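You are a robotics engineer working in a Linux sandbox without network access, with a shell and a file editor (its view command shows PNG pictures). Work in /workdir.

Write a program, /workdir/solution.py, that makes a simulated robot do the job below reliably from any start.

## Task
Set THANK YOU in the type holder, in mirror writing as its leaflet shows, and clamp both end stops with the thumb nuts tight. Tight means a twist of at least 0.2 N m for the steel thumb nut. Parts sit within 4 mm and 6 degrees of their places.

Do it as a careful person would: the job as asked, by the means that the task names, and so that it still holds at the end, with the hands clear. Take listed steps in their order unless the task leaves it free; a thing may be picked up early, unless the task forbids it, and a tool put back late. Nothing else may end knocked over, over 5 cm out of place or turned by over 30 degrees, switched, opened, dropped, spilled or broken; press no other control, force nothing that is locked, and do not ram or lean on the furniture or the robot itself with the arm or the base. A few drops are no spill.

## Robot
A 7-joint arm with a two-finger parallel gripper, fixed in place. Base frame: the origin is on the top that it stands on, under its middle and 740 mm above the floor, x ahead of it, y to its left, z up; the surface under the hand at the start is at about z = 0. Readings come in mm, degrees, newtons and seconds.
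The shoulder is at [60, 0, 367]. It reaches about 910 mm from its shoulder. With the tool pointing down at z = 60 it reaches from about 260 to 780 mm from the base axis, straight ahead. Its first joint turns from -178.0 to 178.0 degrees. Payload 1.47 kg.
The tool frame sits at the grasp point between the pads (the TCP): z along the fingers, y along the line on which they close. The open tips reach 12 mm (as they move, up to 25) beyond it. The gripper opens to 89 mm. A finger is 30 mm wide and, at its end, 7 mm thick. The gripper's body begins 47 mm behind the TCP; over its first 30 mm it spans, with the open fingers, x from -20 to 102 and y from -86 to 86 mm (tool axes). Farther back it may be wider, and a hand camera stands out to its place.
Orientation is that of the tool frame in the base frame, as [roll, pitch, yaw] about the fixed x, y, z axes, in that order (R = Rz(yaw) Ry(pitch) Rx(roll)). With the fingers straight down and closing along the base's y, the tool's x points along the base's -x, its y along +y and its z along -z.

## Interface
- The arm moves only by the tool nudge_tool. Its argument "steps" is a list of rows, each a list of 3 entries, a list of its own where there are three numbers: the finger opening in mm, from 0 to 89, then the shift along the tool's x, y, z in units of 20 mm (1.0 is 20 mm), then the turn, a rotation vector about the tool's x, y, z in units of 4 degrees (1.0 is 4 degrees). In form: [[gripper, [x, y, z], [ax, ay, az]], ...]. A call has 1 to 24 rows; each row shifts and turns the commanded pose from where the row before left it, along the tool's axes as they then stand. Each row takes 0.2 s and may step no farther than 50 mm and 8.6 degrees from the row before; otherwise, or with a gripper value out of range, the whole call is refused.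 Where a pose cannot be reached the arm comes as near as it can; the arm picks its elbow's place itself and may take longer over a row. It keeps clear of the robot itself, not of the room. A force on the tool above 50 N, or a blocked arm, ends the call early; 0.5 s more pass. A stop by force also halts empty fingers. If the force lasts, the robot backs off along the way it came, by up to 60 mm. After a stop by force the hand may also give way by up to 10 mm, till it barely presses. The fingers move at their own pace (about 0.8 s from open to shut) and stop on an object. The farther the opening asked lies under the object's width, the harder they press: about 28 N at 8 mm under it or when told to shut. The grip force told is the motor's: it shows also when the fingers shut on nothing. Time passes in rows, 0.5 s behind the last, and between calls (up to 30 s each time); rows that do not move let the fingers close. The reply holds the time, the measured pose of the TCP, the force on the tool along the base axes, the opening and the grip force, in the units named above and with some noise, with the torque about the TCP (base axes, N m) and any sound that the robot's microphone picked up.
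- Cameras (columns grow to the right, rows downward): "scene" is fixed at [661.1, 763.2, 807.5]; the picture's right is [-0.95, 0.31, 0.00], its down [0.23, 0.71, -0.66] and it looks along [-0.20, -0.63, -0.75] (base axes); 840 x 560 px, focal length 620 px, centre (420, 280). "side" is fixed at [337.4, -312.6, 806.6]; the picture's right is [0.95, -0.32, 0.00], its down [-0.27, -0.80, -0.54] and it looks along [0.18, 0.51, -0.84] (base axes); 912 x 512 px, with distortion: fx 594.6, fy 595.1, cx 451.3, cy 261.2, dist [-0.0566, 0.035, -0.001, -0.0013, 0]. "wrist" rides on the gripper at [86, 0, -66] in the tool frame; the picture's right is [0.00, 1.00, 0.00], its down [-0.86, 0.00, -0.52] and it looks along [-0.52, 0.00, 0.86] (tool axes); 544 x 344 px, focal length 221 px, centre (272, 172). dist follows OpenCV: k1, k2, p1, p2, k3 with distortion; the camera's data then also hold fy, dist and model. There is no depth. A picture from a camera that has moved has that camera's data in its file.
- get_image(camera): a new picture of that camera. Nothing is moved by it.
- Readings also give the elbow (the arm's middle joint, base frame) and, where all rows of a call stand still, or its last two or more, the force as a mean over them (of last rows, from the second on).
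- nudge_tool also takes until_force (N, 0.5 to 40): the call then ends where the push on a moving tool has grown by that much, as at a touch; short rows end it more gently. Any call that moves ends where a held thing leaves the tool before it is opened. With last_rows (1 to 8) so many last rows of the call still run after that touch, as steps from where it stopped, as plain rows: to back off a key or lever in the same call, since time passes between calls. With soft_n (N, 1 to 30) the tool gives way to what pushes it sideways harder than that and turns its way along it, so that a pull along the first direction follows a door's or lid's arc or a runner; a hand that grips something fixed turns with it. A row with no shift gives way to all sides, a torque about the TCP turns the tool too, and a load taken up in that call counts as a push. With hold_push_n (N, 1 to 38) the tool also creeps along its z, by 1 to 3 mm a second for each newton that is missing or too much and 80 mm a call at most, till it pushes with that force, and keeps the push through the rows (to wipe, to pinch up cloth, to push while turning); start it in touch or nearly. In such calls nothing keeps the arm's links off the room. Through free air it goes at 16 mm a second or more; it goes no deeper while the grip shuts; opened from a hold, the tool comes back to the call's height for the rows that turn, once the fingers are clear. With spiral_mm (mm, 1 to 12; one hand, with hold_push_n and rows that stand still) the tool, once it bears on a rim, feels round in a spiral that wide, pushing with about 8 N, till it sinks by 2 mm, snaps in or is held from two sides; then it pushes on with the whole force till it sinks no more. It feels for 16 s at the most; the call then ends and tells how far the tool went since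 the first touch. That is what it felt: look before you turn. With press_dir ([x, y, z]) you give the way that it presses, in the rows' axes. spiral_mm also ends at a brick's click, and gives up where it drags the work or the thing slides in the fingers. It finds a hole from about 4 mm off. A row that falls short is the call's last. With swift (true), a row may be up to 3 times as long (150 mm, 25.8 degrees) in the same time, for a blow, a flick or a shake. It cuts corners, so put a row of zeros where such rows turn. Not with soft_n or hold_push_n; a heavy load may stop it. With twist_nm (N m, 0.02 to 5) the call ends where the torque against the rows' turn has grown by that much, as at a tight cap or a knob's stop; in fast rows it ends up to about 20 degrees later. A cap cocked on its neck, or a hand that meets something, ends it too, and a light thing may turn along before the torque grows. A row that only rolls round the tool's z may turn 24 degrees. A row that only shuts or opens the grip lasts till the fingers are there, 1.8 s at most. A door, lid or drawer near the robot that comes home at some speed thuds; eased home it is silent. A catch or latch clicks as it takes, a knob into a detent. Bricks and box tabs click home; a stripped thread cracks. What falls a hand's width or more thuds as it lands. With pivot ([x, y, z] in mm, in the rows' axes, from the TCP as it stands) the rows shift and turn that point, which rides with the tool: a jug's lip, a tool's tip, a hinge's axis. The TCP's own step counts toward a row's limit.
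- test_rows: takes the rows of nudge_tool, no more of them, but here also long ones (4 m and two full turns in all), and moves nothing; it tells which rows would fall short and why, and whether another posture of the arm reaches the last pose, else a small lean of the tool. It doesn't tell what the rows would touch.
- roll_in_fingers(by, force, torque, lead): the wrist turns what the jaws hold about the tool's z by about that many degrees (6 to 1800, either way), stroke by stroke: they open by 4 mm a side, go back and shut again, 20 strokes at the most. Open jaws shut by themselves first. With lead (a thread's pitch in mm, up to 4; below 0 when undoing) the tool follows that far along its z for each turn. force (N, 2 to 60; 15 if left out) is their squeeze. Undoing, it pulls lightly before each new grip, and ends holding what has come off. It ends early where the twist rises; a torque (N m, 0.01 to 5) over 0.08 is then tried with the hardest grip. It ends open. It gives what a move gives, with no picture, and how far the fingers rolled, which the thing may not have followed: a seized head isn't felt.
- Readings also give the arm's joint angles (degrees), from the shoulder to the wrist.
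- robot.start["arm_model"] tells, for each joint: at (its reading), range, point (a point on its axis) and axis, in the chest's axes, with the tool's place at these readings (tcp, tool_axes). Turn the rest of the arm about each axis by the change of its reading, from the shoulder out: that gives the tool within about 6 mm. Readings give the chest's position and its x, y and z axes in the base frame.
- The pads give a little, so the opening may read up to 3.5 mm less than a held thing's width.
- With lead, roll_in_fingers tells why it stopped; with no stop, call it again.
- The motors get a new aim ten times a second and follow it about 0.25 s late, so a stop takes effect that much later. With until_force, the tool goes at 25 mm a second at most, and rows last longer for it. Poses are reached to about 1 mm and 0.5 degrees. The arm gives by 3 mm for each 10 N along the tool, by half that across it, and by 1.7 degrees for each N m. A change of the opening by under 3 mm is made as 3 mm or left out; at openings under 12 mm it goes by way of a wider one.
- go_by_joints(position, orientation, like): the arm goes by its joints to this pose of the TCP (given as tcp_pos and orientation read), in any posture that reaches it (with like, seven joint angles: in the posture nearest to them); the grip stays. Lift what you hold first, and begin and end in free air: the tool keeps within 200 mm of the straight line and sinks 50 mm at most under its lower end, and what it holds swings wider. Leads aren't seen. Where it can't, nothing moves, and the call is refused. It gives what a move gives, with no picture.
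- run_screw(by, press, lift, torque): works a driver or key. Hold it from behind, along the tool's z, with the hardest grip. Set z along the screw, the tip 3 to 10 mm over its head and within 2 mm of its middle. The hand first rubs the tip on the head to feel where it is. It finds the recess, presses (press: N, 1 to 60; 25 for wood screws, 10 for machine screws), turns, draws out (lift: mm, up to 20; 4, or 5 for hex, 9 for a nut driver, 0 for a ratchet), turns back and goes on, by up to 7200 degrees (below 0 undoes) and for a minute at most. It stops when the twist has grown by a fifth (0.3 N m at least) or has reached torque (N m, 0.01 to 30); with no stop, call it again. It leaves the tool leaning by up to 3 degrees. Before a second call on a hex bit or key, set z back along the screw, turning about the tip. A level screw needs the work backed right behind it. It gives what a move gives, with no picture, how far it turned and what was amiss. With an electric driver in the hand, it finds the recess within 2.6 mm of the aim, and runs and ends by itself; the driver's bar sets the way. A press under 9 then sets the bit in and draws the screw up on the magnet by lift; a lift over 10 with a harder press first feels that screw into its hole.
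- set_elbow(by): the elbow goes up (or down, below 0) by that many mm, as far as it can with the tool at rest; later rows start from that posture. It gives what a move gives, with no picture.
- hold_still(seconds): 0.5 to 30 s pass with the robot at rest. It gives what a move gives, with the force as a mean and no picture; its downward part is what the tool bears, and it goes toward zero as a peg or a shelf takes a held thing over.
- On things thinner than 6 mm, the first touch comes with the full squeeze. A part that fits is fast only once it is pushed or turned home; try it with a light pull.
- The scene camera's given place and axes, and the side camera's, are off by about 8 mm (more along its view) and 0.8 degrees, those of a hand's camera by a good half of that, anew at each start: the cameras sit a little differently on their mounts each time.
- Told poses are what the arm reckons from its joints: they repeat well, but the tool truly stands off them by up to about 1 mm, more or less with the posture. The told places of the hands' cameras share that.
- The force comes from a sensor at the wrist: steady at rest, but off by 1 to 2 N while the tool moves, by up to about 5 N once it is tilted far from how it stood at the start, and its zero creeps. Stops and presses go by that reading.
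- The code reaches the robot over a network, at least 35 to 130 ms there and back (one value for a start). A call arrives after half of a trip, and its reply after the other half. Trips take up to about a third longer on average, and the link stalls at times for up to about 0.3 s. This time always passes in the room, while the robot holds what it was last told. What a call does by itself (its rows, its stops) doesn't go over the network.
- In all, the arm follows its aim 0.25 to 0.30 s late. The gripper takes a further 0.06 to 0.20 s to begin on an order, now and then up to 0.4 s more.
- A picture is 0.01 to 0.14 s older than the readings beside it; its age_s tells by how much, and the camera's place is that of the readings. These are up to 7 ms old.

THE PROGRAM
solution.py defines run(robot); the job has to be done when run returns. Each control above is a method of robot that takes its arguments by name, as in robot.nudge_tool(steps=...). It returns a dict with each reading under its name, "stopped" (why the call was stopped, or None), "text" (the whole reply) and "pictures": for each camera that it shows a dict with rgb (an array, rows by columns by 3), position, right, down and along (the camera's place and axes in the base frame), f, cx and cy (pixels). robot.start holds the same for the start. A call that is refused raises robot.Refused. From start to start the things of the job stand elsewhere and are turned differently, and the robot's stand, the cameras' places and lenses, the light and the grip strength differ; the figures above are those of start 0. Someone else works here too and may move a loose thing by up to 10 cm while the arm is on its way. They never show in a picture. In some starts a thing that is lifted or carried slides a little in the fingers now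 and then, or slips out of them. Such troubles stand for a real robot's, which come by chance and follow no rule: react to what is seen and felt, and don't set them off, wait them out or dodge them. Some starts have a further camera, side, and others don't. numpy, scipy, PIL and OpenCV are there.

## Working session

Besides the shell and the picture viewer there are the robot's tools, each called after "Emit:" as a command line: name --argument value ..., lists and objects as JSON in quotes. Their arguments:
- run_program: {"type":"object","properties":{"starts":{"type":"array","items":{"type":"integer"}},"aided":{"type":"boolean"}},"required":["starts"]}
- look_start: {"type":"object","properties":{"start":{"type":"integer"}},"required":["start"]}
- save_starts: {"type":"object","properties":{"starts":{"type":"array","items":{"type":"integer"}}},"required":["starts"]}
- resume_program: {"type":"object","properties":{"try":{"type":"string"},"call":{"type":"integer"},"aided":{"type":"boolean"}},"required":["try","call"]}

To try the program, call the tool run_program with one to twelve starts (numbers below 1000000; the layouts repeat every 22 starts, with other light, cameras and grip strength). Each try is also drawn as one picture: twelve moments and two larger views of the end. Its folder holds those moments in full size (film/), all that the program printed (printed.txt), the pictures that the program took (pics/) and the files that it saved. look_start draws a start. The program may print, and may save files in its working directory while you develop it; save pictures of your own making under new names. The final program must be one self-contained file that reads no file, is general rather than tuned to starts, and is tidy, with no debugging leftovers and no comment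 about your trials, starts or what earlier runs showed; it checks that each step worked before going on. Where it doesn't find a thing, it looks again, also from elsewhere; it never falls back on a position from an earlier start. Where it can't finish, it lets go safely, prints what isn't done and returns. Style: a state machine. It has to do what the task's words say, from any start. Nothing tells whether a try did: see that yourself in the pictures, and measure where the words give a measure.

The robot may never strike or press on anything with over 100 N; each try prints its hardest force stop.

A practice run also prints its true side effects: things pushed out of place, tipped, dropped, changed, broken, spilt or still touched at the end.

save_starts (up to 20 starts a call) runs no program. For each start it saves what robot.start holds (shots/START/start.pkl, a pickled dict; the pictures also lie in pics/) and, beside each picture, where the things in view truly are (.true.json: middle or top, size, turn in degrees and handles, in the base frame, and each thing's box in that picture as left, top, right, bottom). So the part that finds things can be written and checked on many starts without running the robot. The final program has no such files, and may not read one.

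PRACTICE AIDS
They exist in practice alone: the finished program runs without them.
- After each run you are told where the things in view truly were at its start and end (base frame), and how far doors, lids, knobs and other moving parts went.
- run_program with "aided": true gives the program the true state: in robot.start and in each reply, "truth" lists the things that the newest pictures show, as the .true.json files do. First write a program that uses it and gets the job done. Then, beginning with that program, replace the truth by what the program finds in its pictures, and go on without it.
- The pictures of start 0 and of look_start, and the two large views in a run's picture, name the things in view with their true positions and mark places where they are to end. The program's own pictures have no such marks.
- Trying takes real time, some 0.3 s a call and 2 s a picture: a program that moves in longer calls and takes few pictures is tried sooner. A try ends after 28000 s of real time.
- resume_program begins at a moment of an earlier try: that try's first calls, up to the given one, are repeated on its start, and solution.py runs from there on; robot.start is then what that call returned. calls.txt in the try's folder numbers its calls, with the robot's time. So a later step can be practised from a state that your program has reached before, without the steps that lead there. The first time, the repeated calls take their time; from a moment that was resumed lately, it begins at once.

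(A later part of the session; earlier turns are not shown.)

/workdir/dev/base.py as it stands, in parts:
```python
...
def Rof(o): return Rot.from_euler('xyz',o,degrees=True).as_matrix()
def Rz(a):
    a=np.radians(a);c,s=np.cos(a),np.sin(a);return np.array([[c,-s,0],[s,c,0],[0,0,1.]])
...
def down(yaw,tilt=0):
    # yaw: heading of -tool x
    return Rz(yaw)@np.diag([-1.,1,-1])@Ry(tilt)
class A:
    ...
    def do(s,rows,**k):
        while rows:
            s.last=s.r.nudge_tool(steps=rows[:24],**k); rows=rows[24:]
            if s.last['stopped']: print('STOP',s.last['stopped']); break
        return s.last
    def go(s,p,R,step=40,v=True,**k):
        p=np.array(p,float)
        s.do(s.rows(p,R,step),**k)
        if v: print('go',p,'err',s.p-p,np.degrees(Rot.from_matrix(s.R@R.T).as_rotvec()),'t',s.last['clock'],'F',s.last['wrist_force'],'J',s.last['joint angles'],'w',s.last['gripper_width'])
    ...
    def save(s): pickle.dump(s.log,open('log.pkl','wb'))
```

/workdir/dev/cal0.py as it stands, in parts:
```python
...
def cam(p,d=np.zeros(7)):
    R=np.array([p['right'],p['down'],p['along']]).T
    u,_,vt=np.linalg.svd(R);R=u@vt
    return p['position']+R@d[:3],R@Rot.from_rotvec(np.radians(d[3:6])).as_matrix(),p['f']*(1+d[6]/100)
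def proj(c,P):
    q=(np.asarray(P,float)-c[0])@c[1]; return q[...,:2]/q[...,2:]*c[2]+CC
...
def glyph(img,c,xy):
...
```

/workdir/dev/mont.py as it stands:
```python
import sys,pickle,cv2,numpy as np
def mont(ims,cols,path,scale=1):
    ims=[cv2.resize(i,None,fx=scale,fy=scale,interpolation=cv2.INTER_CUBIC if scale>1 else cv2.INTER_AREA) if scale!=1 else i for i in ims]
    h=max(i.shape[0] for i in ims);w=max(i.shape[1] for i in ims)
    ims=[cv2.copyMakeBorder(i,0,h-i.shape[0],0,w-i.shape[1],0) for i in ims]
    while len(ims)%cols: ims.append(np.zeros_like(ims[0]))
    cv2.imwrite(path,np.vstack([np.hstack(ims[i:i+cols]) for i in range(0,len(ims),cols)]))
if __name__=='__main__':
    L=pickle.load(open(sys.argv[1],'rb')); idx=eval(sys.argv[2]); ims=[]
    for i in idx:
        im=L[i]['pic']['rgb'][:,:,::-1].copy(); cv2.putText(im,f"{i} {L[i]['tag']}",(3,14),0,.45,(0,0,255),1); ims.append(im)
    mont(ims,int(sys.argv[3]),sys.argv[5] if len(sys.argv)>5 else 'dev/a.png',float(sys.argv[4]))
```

```bash
cd /workdir; cat > dev/t1.py <<'EOF'
import pickle,numpy as np,cv2
import sys; sys.path.insert(0,'dev')
from mont import mont
def projf(p,P):
    R=np.array([p['right'],p['down'],p['along']]).T
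    q=(P-p['position'])@R; x=q[...,0]/q[...,2];y=q[...,1]/q[...,2]
    if 'dist' in p:
        k1,k2,p1,p2,k3=p['dist'];r2=x*x+y*y;f=1+k1*r2+k2*r2*r2+k3*r2**3
        x,y=x*f+2*p1*x*y+p2*(r2+2*x*x),y*f+p1*(r2+2*y*y)+2*p2*x*y
    return np.stack([x*p['f']+p['cx']-.5,y*p.get('fy',p['f'])+p['cy']-.5],-1)
if __name__=='__main__':
  ims=[]
  for s,c in [(9,'scene'),(7,'scene'),(15,'scene'),(4,'scene'),(0,'side'),(15,'side'),(17,'side'),(5,'side'),(4,'side')]:
    p=pickle.load(open(f'shots/{s}/start.pkl','rb'))['pictures'][c]
    g=np.arange(-260,260,1.);X,Y=np.meshgrid(g,-g)
    uv=projf(p,np.stack([X,Y,np.full_like(X,100)],-1)).astype(np.float32)
    o=cv2.remap(p['rgb'][:,:,::-1].copy(),uv[...,0],uv[...,1],cv2.INTER_LINEAR)
    o=(255*(o/255)**.6).astype(np.uint8)
    for k in range(-250,260,50):
        cv2.line(o,(260+k,0),(260+k,520),(0,0,255) if k==0 else (255,150,0),1);cv2.line(o,(0,260+k),(520,260+k),(0,0,255) if k==0 else (255,150,0),1)
    ims.append(o)
  mont(ims,3,'dev/a.png')
EOF
python3 dev/t1.py; python3 - <<'EOF'
import json,glob
seen=set()
for f in glob.glob('/workdir/shots/*/pics/*.true.json'):
    for t in json.load(open(f))['things']:
        k=(t['name'],tuple(t['size']))
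        if k not in seen: seen.add(k); print(t)
EOF
```

```text
{'name': 'type holder', 'centre': [190.0, 350.0, 19.0], 'size': [265.0, 68.0, 37.0], 'yaw': -90.0, 'tilt': 0, 'foot_top_z': [0.0, 37.0], 'box': [170, 68, 339, 112]}
{'name': 'letter t type', 'centre': [91.0, 392.0, 12.0], 'size': [16.0, 21.0, 23.0], 'yaw': 174.0, 'tilt': 0, 'foot_top_z': [0.0, 23.0], 'box': [274, 9, 291, 26]}
{'name': 'letter h type', 'centre': [101.0, 249.0, 12.0], 'size': [16.0, 21.0, 23.0], 'yaw': -169.0, 'tilt': 0, 'foot_top_z': [0.0, 23.0], 'box': [171, 18, 194, 35]}
{'name': 'letter a type', 'centre': [250.0, 566.0, 12.0], 'size': [18.0, 21.0, 23.0], 'yaw': 126.0, 'tilt': 0, 'foot_top_z': [0.0, 23.0], 'box': [368, 117, 387, 136]}
{'name': 'letter n type', 'centre': [298.0, 36.0, 12.0], 'size': [16.0, 21.0, 23.0], 'yaw': 110.0, 'tilt': 0, 'foot_top_z': [0.0, 23.0], 'box': [80, 142, 102, 159]}
{'name': 'letter k type', 'centre': [321.0, 598.0, 12.0], 'size': [18.0, 21.0, 23.0], 'yaw': 60.0, 'tilt': 0, 'foot_top_z': [0.0, 23.0], 'box': [376, 153, 394, 170]}
{'name': 'brass space', 'centre': [411.0, 37.0, 10.0], 'size': [14.0, 21.0, 19.0], 'yaw': 2.0, 'tilt': 0, 'foot_top_z': [0.0, 19.0], 'box': [105, 192, 122, 203]}
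{'name': 'letter y type', 'centre': [69.0, 749.0, 12.0], 'size': [17.0, 21.0, 23.0], 'yaw': 32.0, 'tilt': 0, 'foot_top_z': [0.0, 23.0], 'box': [526, 0, 544, 12]}
{'name': 'letter o type', 'centre': [274.0, 128.0, 12.0], 'size': [18.0, 21.0, 23.0], 'yaw': -160.0, 'tilt': 0, 'foot_top_z': [0.0, 23.0], 'box': [125, 131, 146, 147]}
{'name': 'letter u type', 'centre': [274.0, 676.0, 12.0], 'size': [16.0, 21.0, 23.0], 'yaw': -91.0, 'tilt': 0, 'foot_top_z': [0.0, 23.0], 'box': [424, 132, 444, 147]}
{'name': 'black end stop', 'centre': [291.0, 467.0, 8.0], 'size': [52.0, 21.0, 15.0], 'yaw': -61.0, 'tilt': 0, 'foot_top_z': [0.0, 15.0], 'box': [304, 135, 335, 159]}
{'name': 'steel thumb nut', 'centre': [392.0, 717.0, 7.0], 'size': [26.0, 26.0, 13.0], 'yaw': 36.0, 'tilt': 0, 'foot_top_z': [0.0, 13.0], 'box': [423, 184, 439, 197]}
{'name': 'type leaflet', 'centre': [498.0, 330.0, 133.0], 'size': [420.0, 193.0, 265.0], 'yaw': -92.0, 'tilt': 0, 'foot_top_z': [0.0, 265.0], 'box': [116, 190, 371, 344]}
{'name': 'letter e type', 'centre': [220.0, 615.0, 12.0], 'size': [16.0, 21.0, 23.0], 'yaw': -87.0, 'tilt': 0, 'foot_top_z': [0.0, 23.0], 'box': [401, 102, 419, 118]}
{'name': 'letter v type', 'centre': [150.0, 140.0, 12.0], 'size': [18.0, 21.0, 23.0], 'yaw': -90.0, 'tilt': 0, 'foot_top_z': [0.0, 23.0]}
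{'name': 'stamped proof lid', 'centre': [590.0, -70.0, 13.0], 'size': [200.0, 130.0, 25.0], 'yaw': -96.0, 'tilt': 0, 'foot_top_z': [0.0, 25.0], 'box': [38, 127, 192, 215]}
{'name': 'letter r type', 'centre': [270.0, -20.0, 12.0], 'size': [17.0, 21.0, 23.0], 'yaw': -90.0, 'tilt': 0, 'foot_top_z': [0.0, 23.0]}
```

View /workdir/dev/a.png

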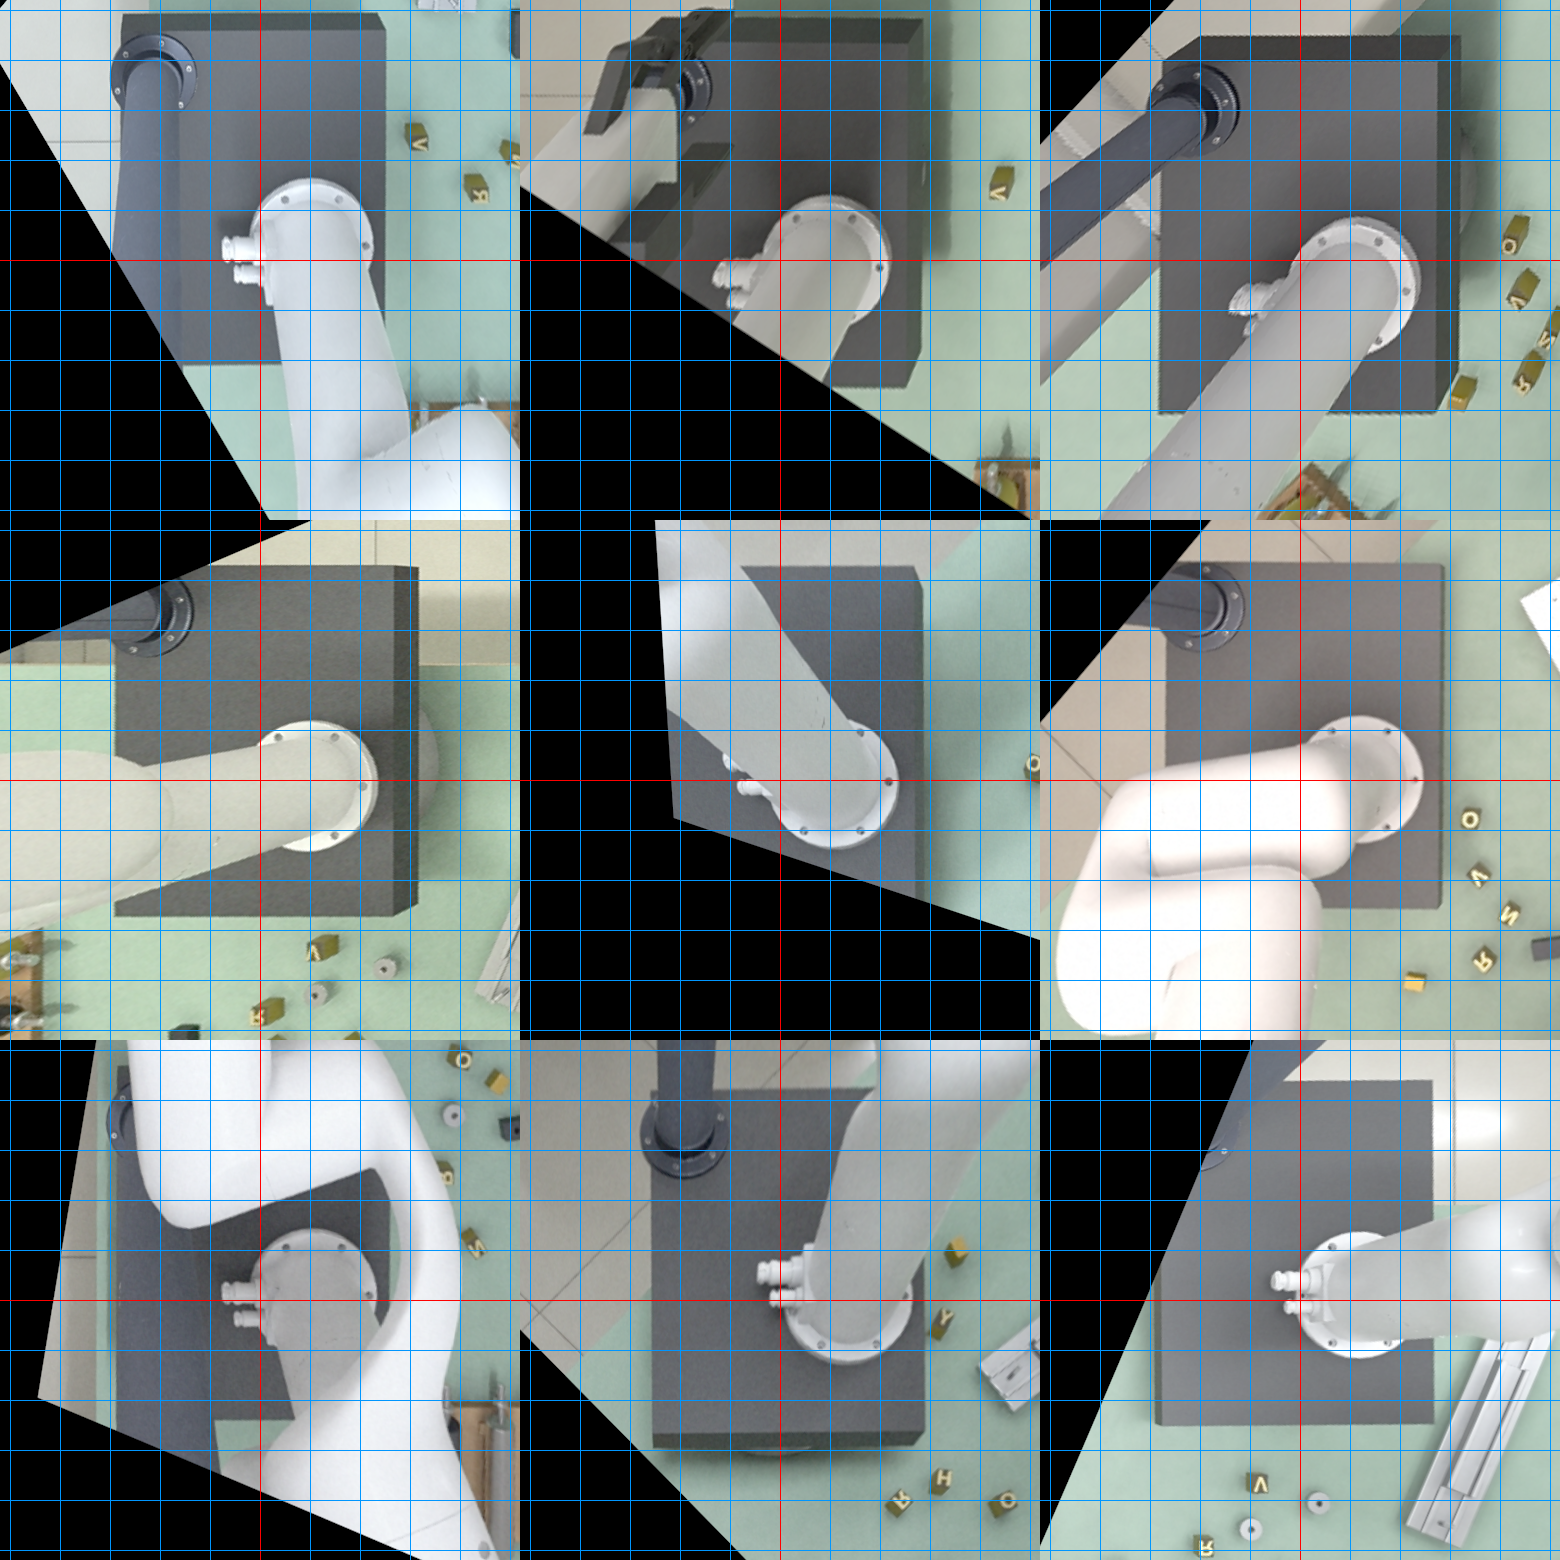

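```bash
cd /workdir; cat > dev/kin0.py <<'EOF'
class Kin:
    def __init__(s,start):
        m=start['arm_model']; o=np.array([0,0,367.])
        s.at=np.array(m['at']); s.lim=np.array(m['range']); s.pt=np.array(m['point'])+o
        s.ax=np.array(m['axis']); s.ax/=np.linalg.norm(s.ax,axis=1)[:,None]
        s.tcp=np.array(m['tcp'])+o; s.R0=np.array(m['tool_axes']).T
    def fk(s,q):
        R=np.eye(3);t=np.zeros(3);P=[];Ax=[]
        for i in range(7):
            P.append(R@s.pt[i]+t);Ax.append(R@s.ax[i])
            Ri=Rot.from_rotvec(s.ax[i]*np.radians(q[i]-s.at[i])).as_matrix()
            t=t+R@(s.pt[i]-Ri@s.pt[i]);R=R@Ri
        return R@s.tcp+t,R@s.R0,np.array(P),np.array(Ax)
    def ik(s,p,R,q=None):
        if q is None:
            az=np.degrees(np.arctan2(p[1],p[0]-60)); yaw=np.degrees(np.arctan2(-R[1,0],-R[0,0]))
            q=np.array([az,30,0,120,0,30,(az-yaw)%360-180.])
        q=np.array(q,float)
        for it in range(60):
            t,Rt,P,Ax=s.fk(q)
            e=np.r_[p-t,200*Rot.from_matrix(R@Rt.T).as_rotvec()]
            J=np.vstack([np.cross(Ax,t-P).T,200*Ax.T]); J[:,2]=0
            dq=J.T@np.linalg.solve(J@J.T+100*np.eye(6),e)
            q+=np.degrees(dq)*min(1,.4/max(1e-9,abs(dq).max()))
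        return q
EOF
cat dev/base.py dev/kin0.py > solution.py; cat >> solution.py <<'EOF'
def run(robot):
    a=A(robot); K=Kin(robot.start)
    def gj(p,R):
        p=np.array(p,float); q=K.ik(p,R); t=a.last['clock']
        try:
            a.last=robot.go_by_joints(position=p.tolist(),orientation=Rot.from_matrix(R).as_euler('xyz',degrees=True).tolist(),like=q.tolist())
        except robot.Refused as e:
            print('refused',e,q); return
        print('gj',p,'err',a.p-p,np.degrees(Rot.from_matrix(a.R@R.T).as_rotvec()),'dt %.1f'%(a.last['clock']-t),'dq',np.array(a.last['joint angles'])-q,a.last['stopped'])
    def snap(tag,cam='wrist'):
        d=a.snap(tag,cam); d['st']={k:v for k,v in a.last.items() if k not in('pictures','truth')}
    # hand shape
    for g in (89,30):
        a.grip=g
        for yaw in (65,155,245,335):
            gj([500,400,420],down(yaw)); a.do([[g,[0,0,0],[0,0,0]]]); snap(f'hand{g}_{yaw}','scene')
    print(a.last['text'])
    # tips
    gj([400,300,60],down(180))
    for g in (89,70,55,45,37,30,24,18,12,0):
        a.grip=g; a.do([[g,[0,0,0],[0,0,0]]]); a.go([400,300,32],down(180),v=False)
        a.do([[g,[0,0,.05],[0,0,0]]]*24,until_force=3)
        print('tip',g,a.p,a.last['wrist_force'],a.last['clock'])
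        a.last=robot.hold_still(seconds=.5); print('   ',a.p,a.last['mean force'])
        a.go([400,300,45],down(180),v=False)
    print(a.last['text'])
    a.grip=89; a.go([400,300,100],down(180))
    # orbit
    for z in (60,110):
      for yaw in range(60,361,50):
        gj([473,246,z],down(yaw)); a.do([[89,[0,0,0],[0,0,0]]]); snap(f'orb{z}_{yaw}')
    c=np.array([488,149,0.]);u=Rz(45)[:,0]; v=Rz(45)[:,1]
    for al,ac,z,yaws in [(-112,0,65,(45,135,225,315)),(112,0,65,(45,135,225,315)),(0,0,65,(45,135,225,315)),(0,-70,55,(315,)),(-90,-70,55,(315,)),(90,-70,55,(315,)),(0,70,55,(135,)),(-90,70,55,(135,)),(90,70,55,(135,)),(-140,0,55,(45,225)),(140,0,55,(45,225))]:
        for yaw in yaws:
            gj(c+al*u+ac*v+[0,0,z],down(yaw)); a.do([[89,[0,0,0],[0,0,0]]]); snap(f'h{al}_{ac}_{yaw}')
    a.save()
EOF
```

```text
(no output)
```

Emit:
run_program --starts '[0]' --aided true

```text
start 0: the program ran to its end; ended at 247 s after 184 calls; force stops 0; side effects: none; picture: runs/005_start0/film.png
truly, at the start (base frame, mm): type holder middle [488.0, 149.0, 19.0], turned -135.0 degrees; letter t type middle [531.0, 395.0, 12.0], turned -9.0 degrees; letter h type middle [483.0, 33.0, 12.0], turned -2.0 degrees; letter a type middle [734.0, 136.0, 12.0], turned -179.0 degrees; letter n type middle [380.0, -83.0, 12.0], turned -70.0 degrees; letter k type middle [759.0, 396.0, 12.0], turned 148.0 degrees; brass space middle [468.0, -121.0, 10.0], turned -105.0 degrees; letter y type middle [394.0, 149.0, 12.0], turned -142.0 degrees; letter o type middle [246.0, 58.0, 12.0], turned 156.0 degrees; letter u type middle [473.0, 246.0, 12.0], turned 45.0 degrees; black end stop middle [560.0, 92.0, 8.0], turned -41.0 degrees; black end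 stop middle [539.0, 12.0, 8.0], turned 38.0 degrees; steel thumb nut middle [635.0, 235.0, 7.0], turned 177.0 degrees; steel thumb nut middle [441.0, -9.0, 7.0], turned 17.0 degrees; letter e type middle [696.0, 315.0, 12.0], turned -132.0 degrees
truly, at the end (base frame, mm): type holder middle [488.0, 149.0, 19.0], turned -135.0 degrees; letter t type middle [531.0, 395.0, 12.0], turned -9.0 degrees; letter h type middle [483.0, 33.0, 12.0], turned -2.0 degrees; letter a type middle [734.0, 136.0, 12.0], turned -179.0 degrees; letter n type middle [380.0, -83.0, 12.0], turned -70.0 degrees; letter k type middle [759.0, 396.0, 12.0], turned 148.0 degrees; brass space middle [468.0, -121.0, 10.0], turned -105.0 degrees; letter y type middle [394.0, 149.0, 12.0], turned -142.0 degrees; letter o type middle [246.0, 58.0, 12.0], turned 156.0 degrees; letter u type middle [473.0, 246.0, 12.0], turned 45.0 degrees; black end stop middle [560.0, 92.0, 8.0], turned -41.0 degrees; black end stop middle [539.0, 12.0, 8.0], turned 38.0 degrees; steel thumb nut middle [635.0, 235.0, 7.0], turned 177.0 degrees; steel thumb nut middle [441.0, -9.0, 7.0], turned 17.0 degrees; letter e type middle [696.0, 315.0, 12.0], turned -132.0 degrees; type leaflet middle [705.0, -102.0, 133.0], turned -133.0 degrees
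 -0.61 -0.09  0.4 ] None
gj [408.8  69.8  65. ] err [-0.1 -0.3 -0.3] [ 0.    0.14 -0.1 ] dt 2.7 dq [-0.63  0.06  0.5  -0.08 -0.51  0.21  0.38] None
gj [408.8  69.8  65. ] err [-0.2 -0.2 -0.3] [ 0.  -0.   0.1] dt 2.7 dq [-0.23  0.07  0.1   0.   -0.41 -0.08  0.18] None
gj [567.2 228.2  65. ] err [-0.1  0.4  0. ] [ 0.07  0.21 -0.1 ] dt 6.4 dq [ 1.88  0.18 -1.9  -0.27  2.5   0.39 -1.62] None
gj [567.2 228.2  65. ] err [-0.1  0.3  0.2] [-0.07  0.07  0.2 ] dt 2.7 dq [-0.32 -0.03  0.4  -0.05 -0.6   0.18  0.28] None
gj [567.2 228.2  65. ] err [ 0.2  0.3 -0.1] [-0.14 -0.14  0.  ] dt 2.7 dq [-1.03 -0.04  1.2   0.06 -1.7  -0.13  1.27] None
gj [567.2 228.2  65. ] err [0.  0.1 0.1] [ 0.21 -0.07 -0.1 ] dt 2.7 dq [ 0.37 -0.02 -0.5   0.24  0.8  -0.31 -0.53] None
gj [488. 149.  65.] err [ 0.1  0.  -0.2] [-0.07  0.07  0.  ] dt 6.1 dq [ 2.11  0.07 -1.9  -0.1   2.2   0.03 -1.59] None
gj [488. 149.  65.] err [-0.2  0.2 -0.3] [ 0.   -0.14  0.2 ] dt 2.7 dq [ 0.31  0.06 -0.3   0.12  0.2  -0.18 -0.19] None
gj [488. 149.  65.] err [0.1 0.1 0.2] [ 0.14 -0.14 -0.1 ] dt 2.7 dq [-0.4  -0.04  0.3   0.12 -0.2  -0.18  0.2 ] None
gj [488. 149.  65.] err [ 0.3  0.  -0.2] [ 0.28  0.14 -0.  ] dt 2.7 dq [-0.4   0.07  0.3  -0.1   0.4   0.03 -0.5 ] None
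gj [537.5  99.5  55. ] err [-0.1  0.6  0. ] [0.14 0.14 0.  ] dt 1.9 dq [-0.28  0.08  0.3  -0.13 -0.    0.05 -0.08] None
gj [473.86  35.86  55.  ] err [-0.46 -0.06  0.2 ] [ 0.21 -0.07 -0.  ] dt 1.2 dq [-0.96 -0.03  0.8   0.12 -0.41 -0.09  0.14] None
gj [601.14 163.14  55.  ] err [-0.04  0.26 -0.2 ] [0.07 0.21 0.  ] dt 1.7 dq [ 0.32  0.17 -0.4  -0.21  0.7   0.35 -0.49] None
gj [438.5 198.5  55. ] err [0.4 0.3 0.4] [-0.   -0.14 -0.1 ] dt 4.7 dq [ 1.64 -0.08 -1.3   0.04  1.69 -0.17 -1.06] None
gj [374.86 134.86  55.  ] err [-0.26  0.04  0.1 ] [ 0.   -0.14  0.  ] dt 1.5 dq [ 1.82 -0.07 -1.2   0.18  2.18 -0.31 -1.47] None
gj [502.14 262.14  55.  ] err [ 0.56  0.16 -0.5 ] [-0.14  0.   -0.  ] dt 1.7 dq [ 1.95  0.14 -1.8  -0.14  2.1   0.1  -1.36] None
gj [389.01  50.01  55.  ] err [-0.31 -0.11  0.1 ] [ 0.   -0.28 -0.  ] dt 2.5 dq [ 1.66 -0.08 -1.    0.29  2.58 -0.51 -1.92] None
gj [389.01  50.01  55.  ] err [ 0.29 -0.31 -0.2 ] [ 0.07  0.07 -0.1 ] dt 4.4 dq [-1.35  0.11  0.9  -0.09 -1.72  0.08  1.26] None
gj [586.99 247.99  55.  ] err [0.71 0.61 0.  ] [-0.14  0.14  0.1 ] dt 4.7 dq [ 0.5   0.2  -0.5  -0.43  0.6   0.43 -0.4 ] None
gj [586.99 247.99  55.  ] err [ 0.31  0.21 -0.3 ] [ 0.   -0.14  0.1 ] dt 4.4 dq [-1.1  -0.02  1.3   0.21 -1.7  -0.29  1.09] None
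```

```bash
cd /workdir; head -c 5200 runs/005_start0/printed.txt; python3 - <<'EOF'
import pickle,sys,cv2,numpy as np
sys.path.insert(0,'dev')
from mont import mont
from t1 import projf
L=pickle.load(open('runs/005_start0/log.pkl','rb'))
ims=[]
for d in L[:8]:
    uv=projf(d['pic'],np.array([500,400,420.])).astype(int)
    im=d['pic']['rgb'][:,:,::-1]
    ims.append((255*(im[0:uv[1]+50,uv[0]-170:uv[0]+170]/255)**.6).astype(np.uint8)); print(uv)
mont(ims,4,'dev/a.png',1.3)
EOF
```

```text
gj [500. 400. 420.] err [-0.2 -0.4  0.6] [0.13 0.05 0.  ] dt 6.5 dq [ 1.93 -0.17 -2.9   0.15  1.3  -0.08 -0.77] None
gj [500. 400. 420.] err [-0.2  0.3  0.1] [ 0.04  0.09 -0.1 ] dt 2.7 dq [-2.27  0.1   3.3  -0.11 -1.3   0.1   0.93] None
gj [500. 400. 420.] err [0.  0.4 0.1] [-0.04 -0.09  0.2 ] dt 2.7 dq [-0.98 -0.    1.4   0.   -0.7  -0.1   0.22] None
gj [500. 400. 420.] err [-0.3  0.   0.2] [ 0.18 -0.08  0.1 ] dt 2.7 dq [-2.38 -0.28  3.4   0.36 -1.4  -0.29  0.72] None
gj [500. 400. 420.] err [-0.5  0.   0. ] [ 0.18 -0.08 -0.1 ] dt 6.2 dq [ 0.73 -0.27 -1.1   0.35  0.5  -0.28 -0.17] None
gj [500. 400. 420.] err [ 0.3 -0.2 -0.2] [-0.05  0.13 -0.1 ] dt 2.7 dq [-1.77  0.1   2.4  -0.21 -0.9   0.2   0.63] None
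gj [500. 400. 420.] err [-0.2  0.3 -0.1] [-0.04 -0.09 -0.  ] dt 2.7 dq [-1.28 -0.    2.    0.   -0.9   0.    0.52] None
gj [500. 400. 420.] err [-0.1  0.2 -0.5] [ 0.05 -0.13 -0.2 ] dt 2.7 dq [-2.78 -0.08  4.    0.36 -1.7  -0.29  1.12] None
clock: 36.3
tcp_pos: [499.8, 400.3, 419.5]
orientation: [179.9, 0.1, 154.7]
wrist_force: [0.2, 0.0, -0.2]
mean force: [0.05, -0.02, -0.17]
ft_torque: [-0.01, 0.02, 0.01]
gripper_width: 30.0
grasp_force: 0.0
joint angles: [39.5, 25.1, 4.0, 68.6, -1.7, 86.3, -111.5]
elbow: [190.0, 111.9, 610.0]
joints allow a turn about the tool's z of: [300.0, -70.0]
chest position: [-0.1, -0.0, 367.1]
chest axes: [[1.0, 0.0, 0.0], [0.0, 1.0, 0.0], [0.0, 0.0, 1.0]]
gj [400. 300.  60.] err [-0.2  0.   0. ] [-0.2  0.1 -0.1] dt 3.9 dq [ 1.28 -0.01 -1.1  -0.16  1.2   0.27 -0.62] None
STOP stopped in row 22: the force on the tool changed by as much as was asked; the commanded pose now lies on the row's line, as far along as the tool got
tip 89 [400.3 300.7  12.5] [0.3, -0.2, 0.2] 47.4
    [400.1 300.6  12.5] [0.18, -0.26, 0.19]
STOP stopped in row 16: the force on the tool changed by as much as was asked; the commanded pose now lies on the row's line, as far along as the tool got
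tip 70 [400.1 299.9  18.9] [-0.2, -0.1, 0.2] 55.4
    [400.2 300.   18.9] [-0.08, -0.2, 0.27]
STOP stopped in row 13: the force on the tool changed by as much as was asked; the commanded pose now lies on the row's line, as far along as the tool got
tip 55 [399.8 300.4  22.1] [-0.2, -0.2, 0.1] 62.5
    [399.8 300.4  22.1] [-0.14, -0.17, -0.06]
STOP stopped in row 10: the force on the tool changed by as much as was asked; the commanded pose now lies on the row's line, as far along as the tool got
tip 45 [400.3 300.2  23.7] [-0.3, -0.2, 0.2] 69.2
    [400.3 300.2  23.7] [-0.26, -0.14, 0.33]
STOP stopped in row 10: the force on the tool changed by as much as was asked; the commanded pose now lies on the row's line, as far along as the tool got
tip 37 [400.1 299.7  24.6] [-0.4, -0.3, 0.0] 76.0
    [400.1 299.8  24.6] [-0.44, -0.18, -0.15]
STOP stopped in row 10: the force on the tool changed by as much as was asked; the commanded pose now lies on the row's line, as far along as the tool got
tip 30 [400.5 300.   25.2] [-0.7, -0.4, 0.4] 82.5
    [400.5 300.   25.2] [-0.46, -0.27, 0.22]
STOP stopped in row 9: the force on the tool changed by as much as was asked; the commanded pose now lies on the row's line, as far along as the tool got
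tip 24 [400.8 299.5  25.6] [-0.5, 0.0, 0.0] 88.7
    [400.8 299.5  25.6] [-0.47, -0.04, 0.03]
STOP stopped in row 8: the force on the tool changed by as much as was asked; the commanded pose now lies on the row's line, as far along as the tool got
tip 18 [399.4 300.5  25.4] [-0.4, -0.5, 0.2] 94.8
    [399.4 300.6  25.4] [-0.38, -0.35, 0.15]
STOP stopped in row 8: the force on the tool changed by as much as was asked; the commanded pose now lies on the row's line, as far along as the tool got
tip 12 [400.4 299.7  25.5] [-0.6, -0.1, 0.3] 100.9
    [400.4 299.7  25.5] [-0.72, -0.14, 0.01]
STOP stopped in row 10: the force on the tool changed by as much as was asked; the commanded pose now lies on the row's line, as far along as the tool got
tip 0 [400.4 300.   24.5] [-0.2, 0.3, 0.2] 107.7
    [400.3 299.8  24.5] [-0.29, 0.24, 0.3]
clock: 109.8
tcp_pos: [399.2, 299.7, 45.3]
orientation: [-179.8, 0.2, -0.1]
wrist_force: [-0.5, -0.3, -0.1]
ft_torque: [0.04, -0.07, 0.0]
gripper_width: 0.0
grasp_force: 22.3
joint angles: [42.1, 30.7, -0.5, 130.8, 1.7, 18.6, 40.2]
elbow: [205.1, 130.1, 592.0]
joints allow a turn about the tool's z of: [180.0, -260.0]
chest position: [-0.1, -0.0, 367.1]
chest axes: [[1.0, 0.0, 0.0], [0.0, 1.0, 0.0], [0.0, 0.0, 1.0]]
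go [400. 300. 100.] err [ 0.1 -0.3 -0.3] [-0.3 -0.1  0.2] t 110.8 F [-0.4, -0.4, 0.1] J [42.9, 21.7, -1.4, 132.1, 0.5, 26.3, 41.0] w 88.1
gj [473. 246.  60.] err [0. 0. 0.] [-0.19 -0.12 -0.1 ] dt 3.0 dq [ 0.53 -0.01 -0.4   0.08 -0.1  -0.08  0.42] None
gj [473. 246.  60.] err [0.2 0.1 0. ] [-0.22  0.03  0.1 ] dt 1.9 dq [-1.77  0.09  1.6  -0.2  -2.4   0.32  1.63] None
gj [473. 246.  60.] err [-0.1  0.  -0.4] [-0.22 -0.03 -0.  ] dt 1.9 dq [-0.17  0.08  0.2   0.01 -0.7   0.01  0.62] None
gj [473. 246.  60.] err [ 0.6 -0.5 -0.4] [-0.12 -0.19  0.1 ] dt 1.9 dq [-0.38 -0.02  0.3   0.11 -0.8  -0.29  0.62] None
gj [473. 246.  60.] err [ 0.6 -0.1 -0.1] [-0.1   0.02 -0.  ] dt 1.9 dq [-0.19  0.08  0.1  -0.19 -0.3   0.21  0.21] None
gj [473. 246.  60.] err [-0.2  0.2 [465 233]
[465 233]
[465 233]
[465 233]
[465 233]
[465 233]
[465 233]
[465 233]
```

View /workdir/dev/a.png

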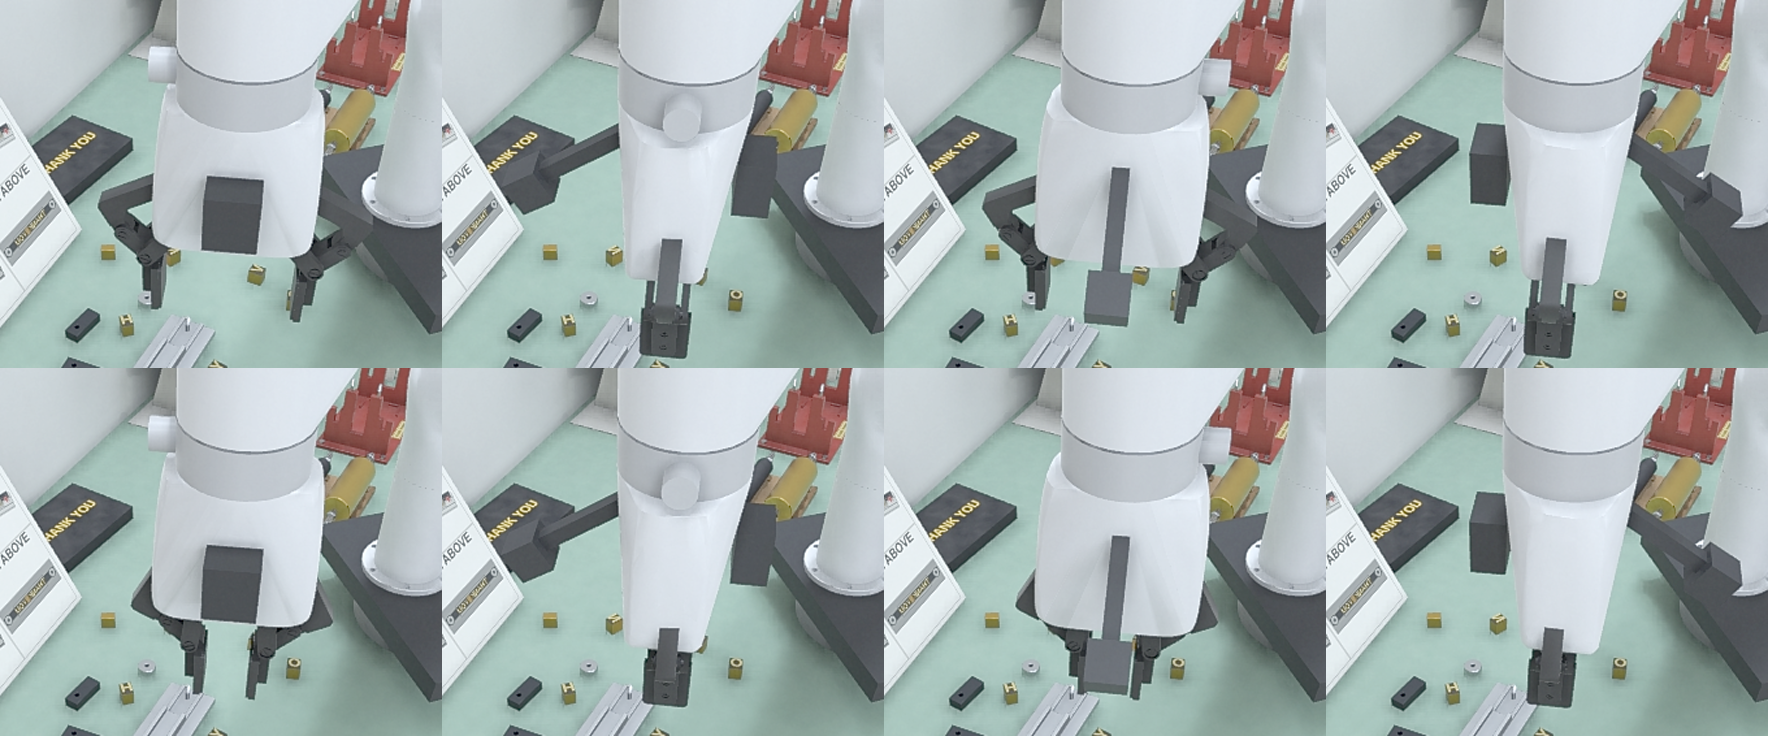

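```bash
cd /workdir; python3 - <<'EOF'
import pickle,sys,cv2,numpy as np
sys.path.insert(0,'dev')
from mont import mont
from t1 import projf
from base import Rof
L=pickle.load(open('runs/005_start0/log.pkl','rb'))
ims=[]
for k,ax in ((0,1),(4,1),(5,0)):
    d=L[k]; R=Rof(d['st']['orientation']); p=np.array(d['st']['tcp_pos'])
    A,Z=np.meshgrid(np.arange(-130,130,.5),np.arange(-230,50,.5))
    P=p+A[...,None]*R[:,ax]+Z[...,None]*R[:,2]
    uv=projf(d['pic'],P).astype(np.float32)
    o=cv2.remap(d['pic']['rgb'][:,:,::-1].copy(),uv[...,0],uv[...,1],cv2.INTER_LINEAR)
    o=(255*(o/255)**.6).astype(np.uint8)
    for a in range(-120,130,20): cv2.line(o,(260+2*a,0),(260+2*a,560),(0,0,255) if a==0 else (255,150,0),1)
    for z in range(-220,50,20): cv2.line(o,(0,460+2*z),(520,460+2*z),(0,0,255) if z==0 else (255,150,0),1)
    ims.append(o)
mont(ims,3,'dev/a.png',1)
EOF
```

```text
(no output)
```

View /workdir/dev/a.png

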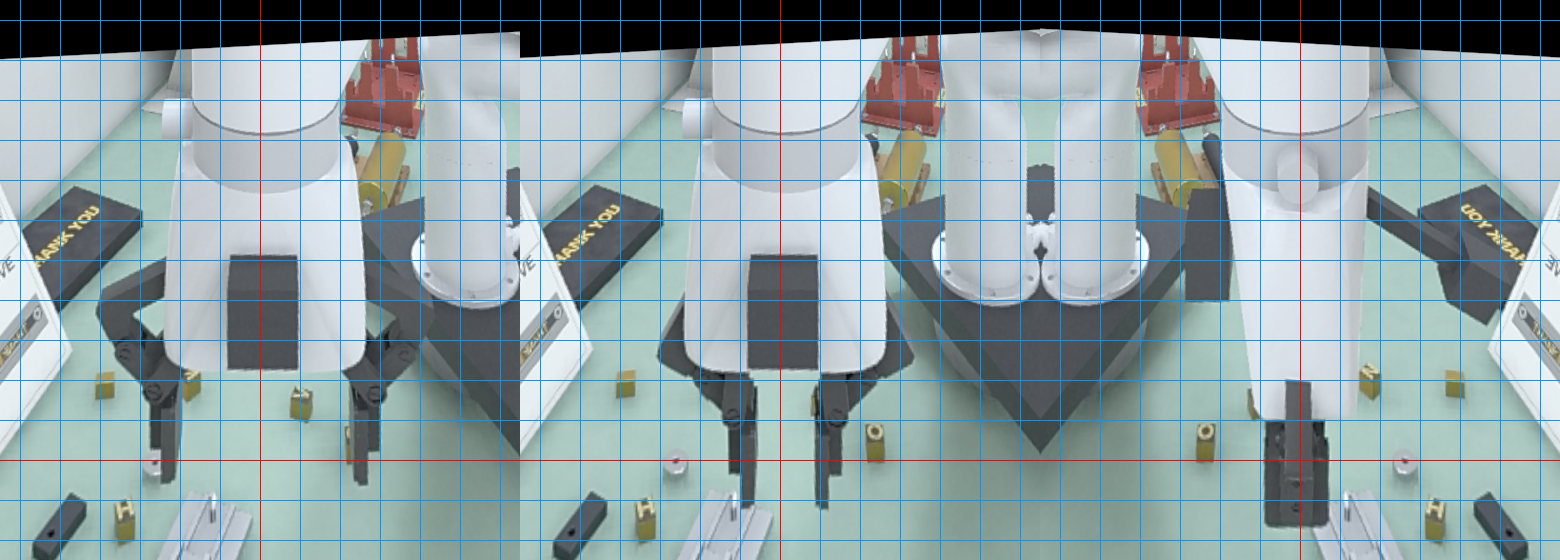

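```bash
cd /workdir; cat > dev/cal1.py <<'EOF'
from cal0 import *
L=pickle.load(open('runs/005_start0/log.pkl','rb'))[8:]
T={}
for d in L:
    for t in d['truth']:
        if t['name'].startswith('letter'): T[t['name']]=t
names=list(T); obs=[]; d0=np.load('dev/d0.npy')
for i,d in enumerate(L):
    c=cam(d['pic'],d0)
    for j,n in enumerate(names):
        P=np.array(T[n]['centre'][:2]+[23]); q=(P-c[0])@c[1]
        if q[2]<30 or np.linalg.norm(q)>300 or (c[0][2]-23)/np.linalg.norm(q)<.62: continue
        uv=proj(c,P)
        if not(0<uv[0]<544 and 0<uv[1]<205): continue
        g=glyph(d['pic']['rgb'],c,P)
        if g: obs.append((i,j,g[0],g[1]))
def res(x,useF,ob):
    d=x[:7].copy(); d[6]*=useF
    return np.concatenate([proj(cam(L[i]['pic'],d),[*x[7+2*j:9+2*j],23])-uv for i,j,uv,a in ob]+[x[:7]*.01,(x[7:]-x0[7:])*.001])
x0=np.concatenate([np.zeros(7)]+[T[n]['centre'][:2] for n in names])
for ob in ([o for o in obs if o[0]<14],[o for o in obs if o[0]>=14],obs):
  for useF in (1,0):
    s=least_squares(res,x0,args=(useF,ob),loss='soft_l1',f_scale=.5)
    print(s.x[:7],np.sqrt(np.mean(s.fun[:2*len(ob)]**2)),len(ob)); print((s.x[7:]-x0[7:]).reshape(-1,2).T)
np.save('dev/d1.npy',s.x[:7])
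print(' | '.join(f"{i}{names[j][7]} {r[0]:.1f},{r[1]:.1f}" for (i,j,uv,a),r in zip(obs,s.fun.reshape(-1)[:2*len(obs)].reshape(-1,2))))
print([(i,d['tag']) for i,d in enumerate(L)])
EOF
cd /workdir; PYTHONPATH=dev python3 dev/cal1.py
```

```text
Traceback (most recent call last):
  File "/workdir/dev/cal1.py", line 1, in <module>
    from cal0 import *
  File "/workdir/dev/cal0.py", line 1, in <module>
    import pickle,numpy as np,cv2,sys
ModuleNotFoundError: No module named 'cv2'
```

```bash
cd /workdir; echo $PYTHONPATH; python3 dev/cal1.py
```

```text
[-6.555 -1.905  3.92  -0.773 -0.023 -0.581 -0.471] 0.1043039333616115 10
[[ 0.116 -0.     0.     0.     0.     1.151  0.     0.908  0.     0.     0.   ]
 [ 3.061  0.     0.    -0.     0.    -2.775  0.    -0.563  0.     0.     0.   ]]
[-8.389 -1.6    4.133 -0.708  0.634 -1.641  0.   ] 0.10509678848823543 10
[[-3.484  0.    -0.     0.     0.     3.633  0.     0.918  0.     0.     0.   ]
 [ 3.425  0.     0.     0.     0.    -4.036  0.    -0.551  0.     0.     0.   ]]
[-4.838 -1.985  4.143 -0.833 -0.577 -0.246  0.617] 0.25623597951262067 14
[[ 0.     0.329  0.     0.     0.     0.997  0.     0.782  0.     0.     0.   ]
 [ 0.     0.38   0.     0.     0.    -1.247  0.    -0.569  0.     0.     0.   ]]
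[-4.88  -1.834  4.768 -0.748 -0.563 -0.24   0.   ] 0.26332023119332093 14
[[ 0.     0.34   0.     0.     0.     0.981  0.     0.787  0.     0.     0.   ]
 [ 0.     0.375  0.     0.     0.    -1.243  0.    -0.551  0.     0.     0.   ]]
[-5.111 -1.68   4.749 -0.661 -0.478 -0.219  0.077] 0.23484761036598506 24
[[ 0.851  0.342  0.     0.     0.     0.954  0.     0.791  0.     0.     0.   ]
 [ 1.534  0.354  0.     0.     0.    -1.218  0.    -0.56   0.     0.     0.   ]]
[-5.107 -1.688  4.819 -0.665 -0.48  -0.22   0.   ] 0.2349269915177315 24
[[ 0.868  0.344  0.     0.     0.     0.952  0.     0.793  0.     0.     0.   ]
 [ 1.596  0.356  0.     0.     0.    -1.22   0.    -0.559  0.     0.     0.   ]]
6y -0.2,0.2 | 7u 0.1,-0.1 | 8y 0.3,-0.1 | 8u -0.1,-0.1 | 9t 0.0,-0.0 | 9u 0.0,0.2 | 11u -0.3,0.3 | 12u -0.0,-0.3 | 13y 0.3,0.1 | 13u 0.0,-0.1 | 15h 0.4,-0.1 | 16h 0.1,0.2 | 16y 0.2,0.1 | 17y 0.2,0.2 | 18u -0.3,0.1 | 21u 0.1,0.6 | 22y -0.2,-0.0 | 23h -0.2,0.1 | 24u 0.2,-0.0 | 25y -0.2,-0.5 | 25u -0.1,-0.7 | 33h -0.0,-0.2 | 33y -0.3,-0.2 | 34u 0.2,0.2
[(0, 'orb60_60'), (1, 'orb60_110'), (2, 'orb60_160'), (3, 'orb60_210'), (4, 'orb60_260'), (5, 'orb60_310'), (6, 'orb60_360'), (7, 'orb110_60'), (8, 'orb110_110'), (9, 'orb110_160'), (10, 'orb110_210'), (11, 'orb110_260'), (12, 'orb110_310'), (13, 'orb110_360'), (14, 'h-112_0_45'), (15, 'h-112_0_135'), (16, 'h-112_0_225'), (17, 'h-112_0_315'), (18, 'h112_0_45'), (19, 'h112_0_135'), (20, 'h112_0_225'), (21, 'h112_0_315'), (22, 'h0_0_45'), (23, 'h0_0_135'), (24, 'h0_0_225'), (25, 'h0_0_315'), (26, 'h0_-70_315'), (27, 'h-90_-70_315'), (28, 'h90_-70_315'), (29, 'h0_70_135'), (30, 'h-90_70_135'), (31, 'h90_70_135'), (32, 'h-140_0_45'), (33, 'h-140_0_225'), (34, 'h140_0_45'), (35, 'h140_0_225')]
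```

```bash
cd /workdir; cat > dev/t2.py <<'EOF'
from cal0 import *
from mont import mont
L=pickle.load(open('runs/005_start0/log.pkl','rb'))[8:]
d=np.load('dev/d1.npy')
ims=[]
for i in (14,16,32,33,22,27,30,15):
    im=L[i]['pic']['rgb'][:,:,::-1]
    ims.append(im[0:260,100:460])
mont(ims,3,'dev/a.png',1.8)
EOF
python3 dev/t2.py
```

```text
(no output)
```

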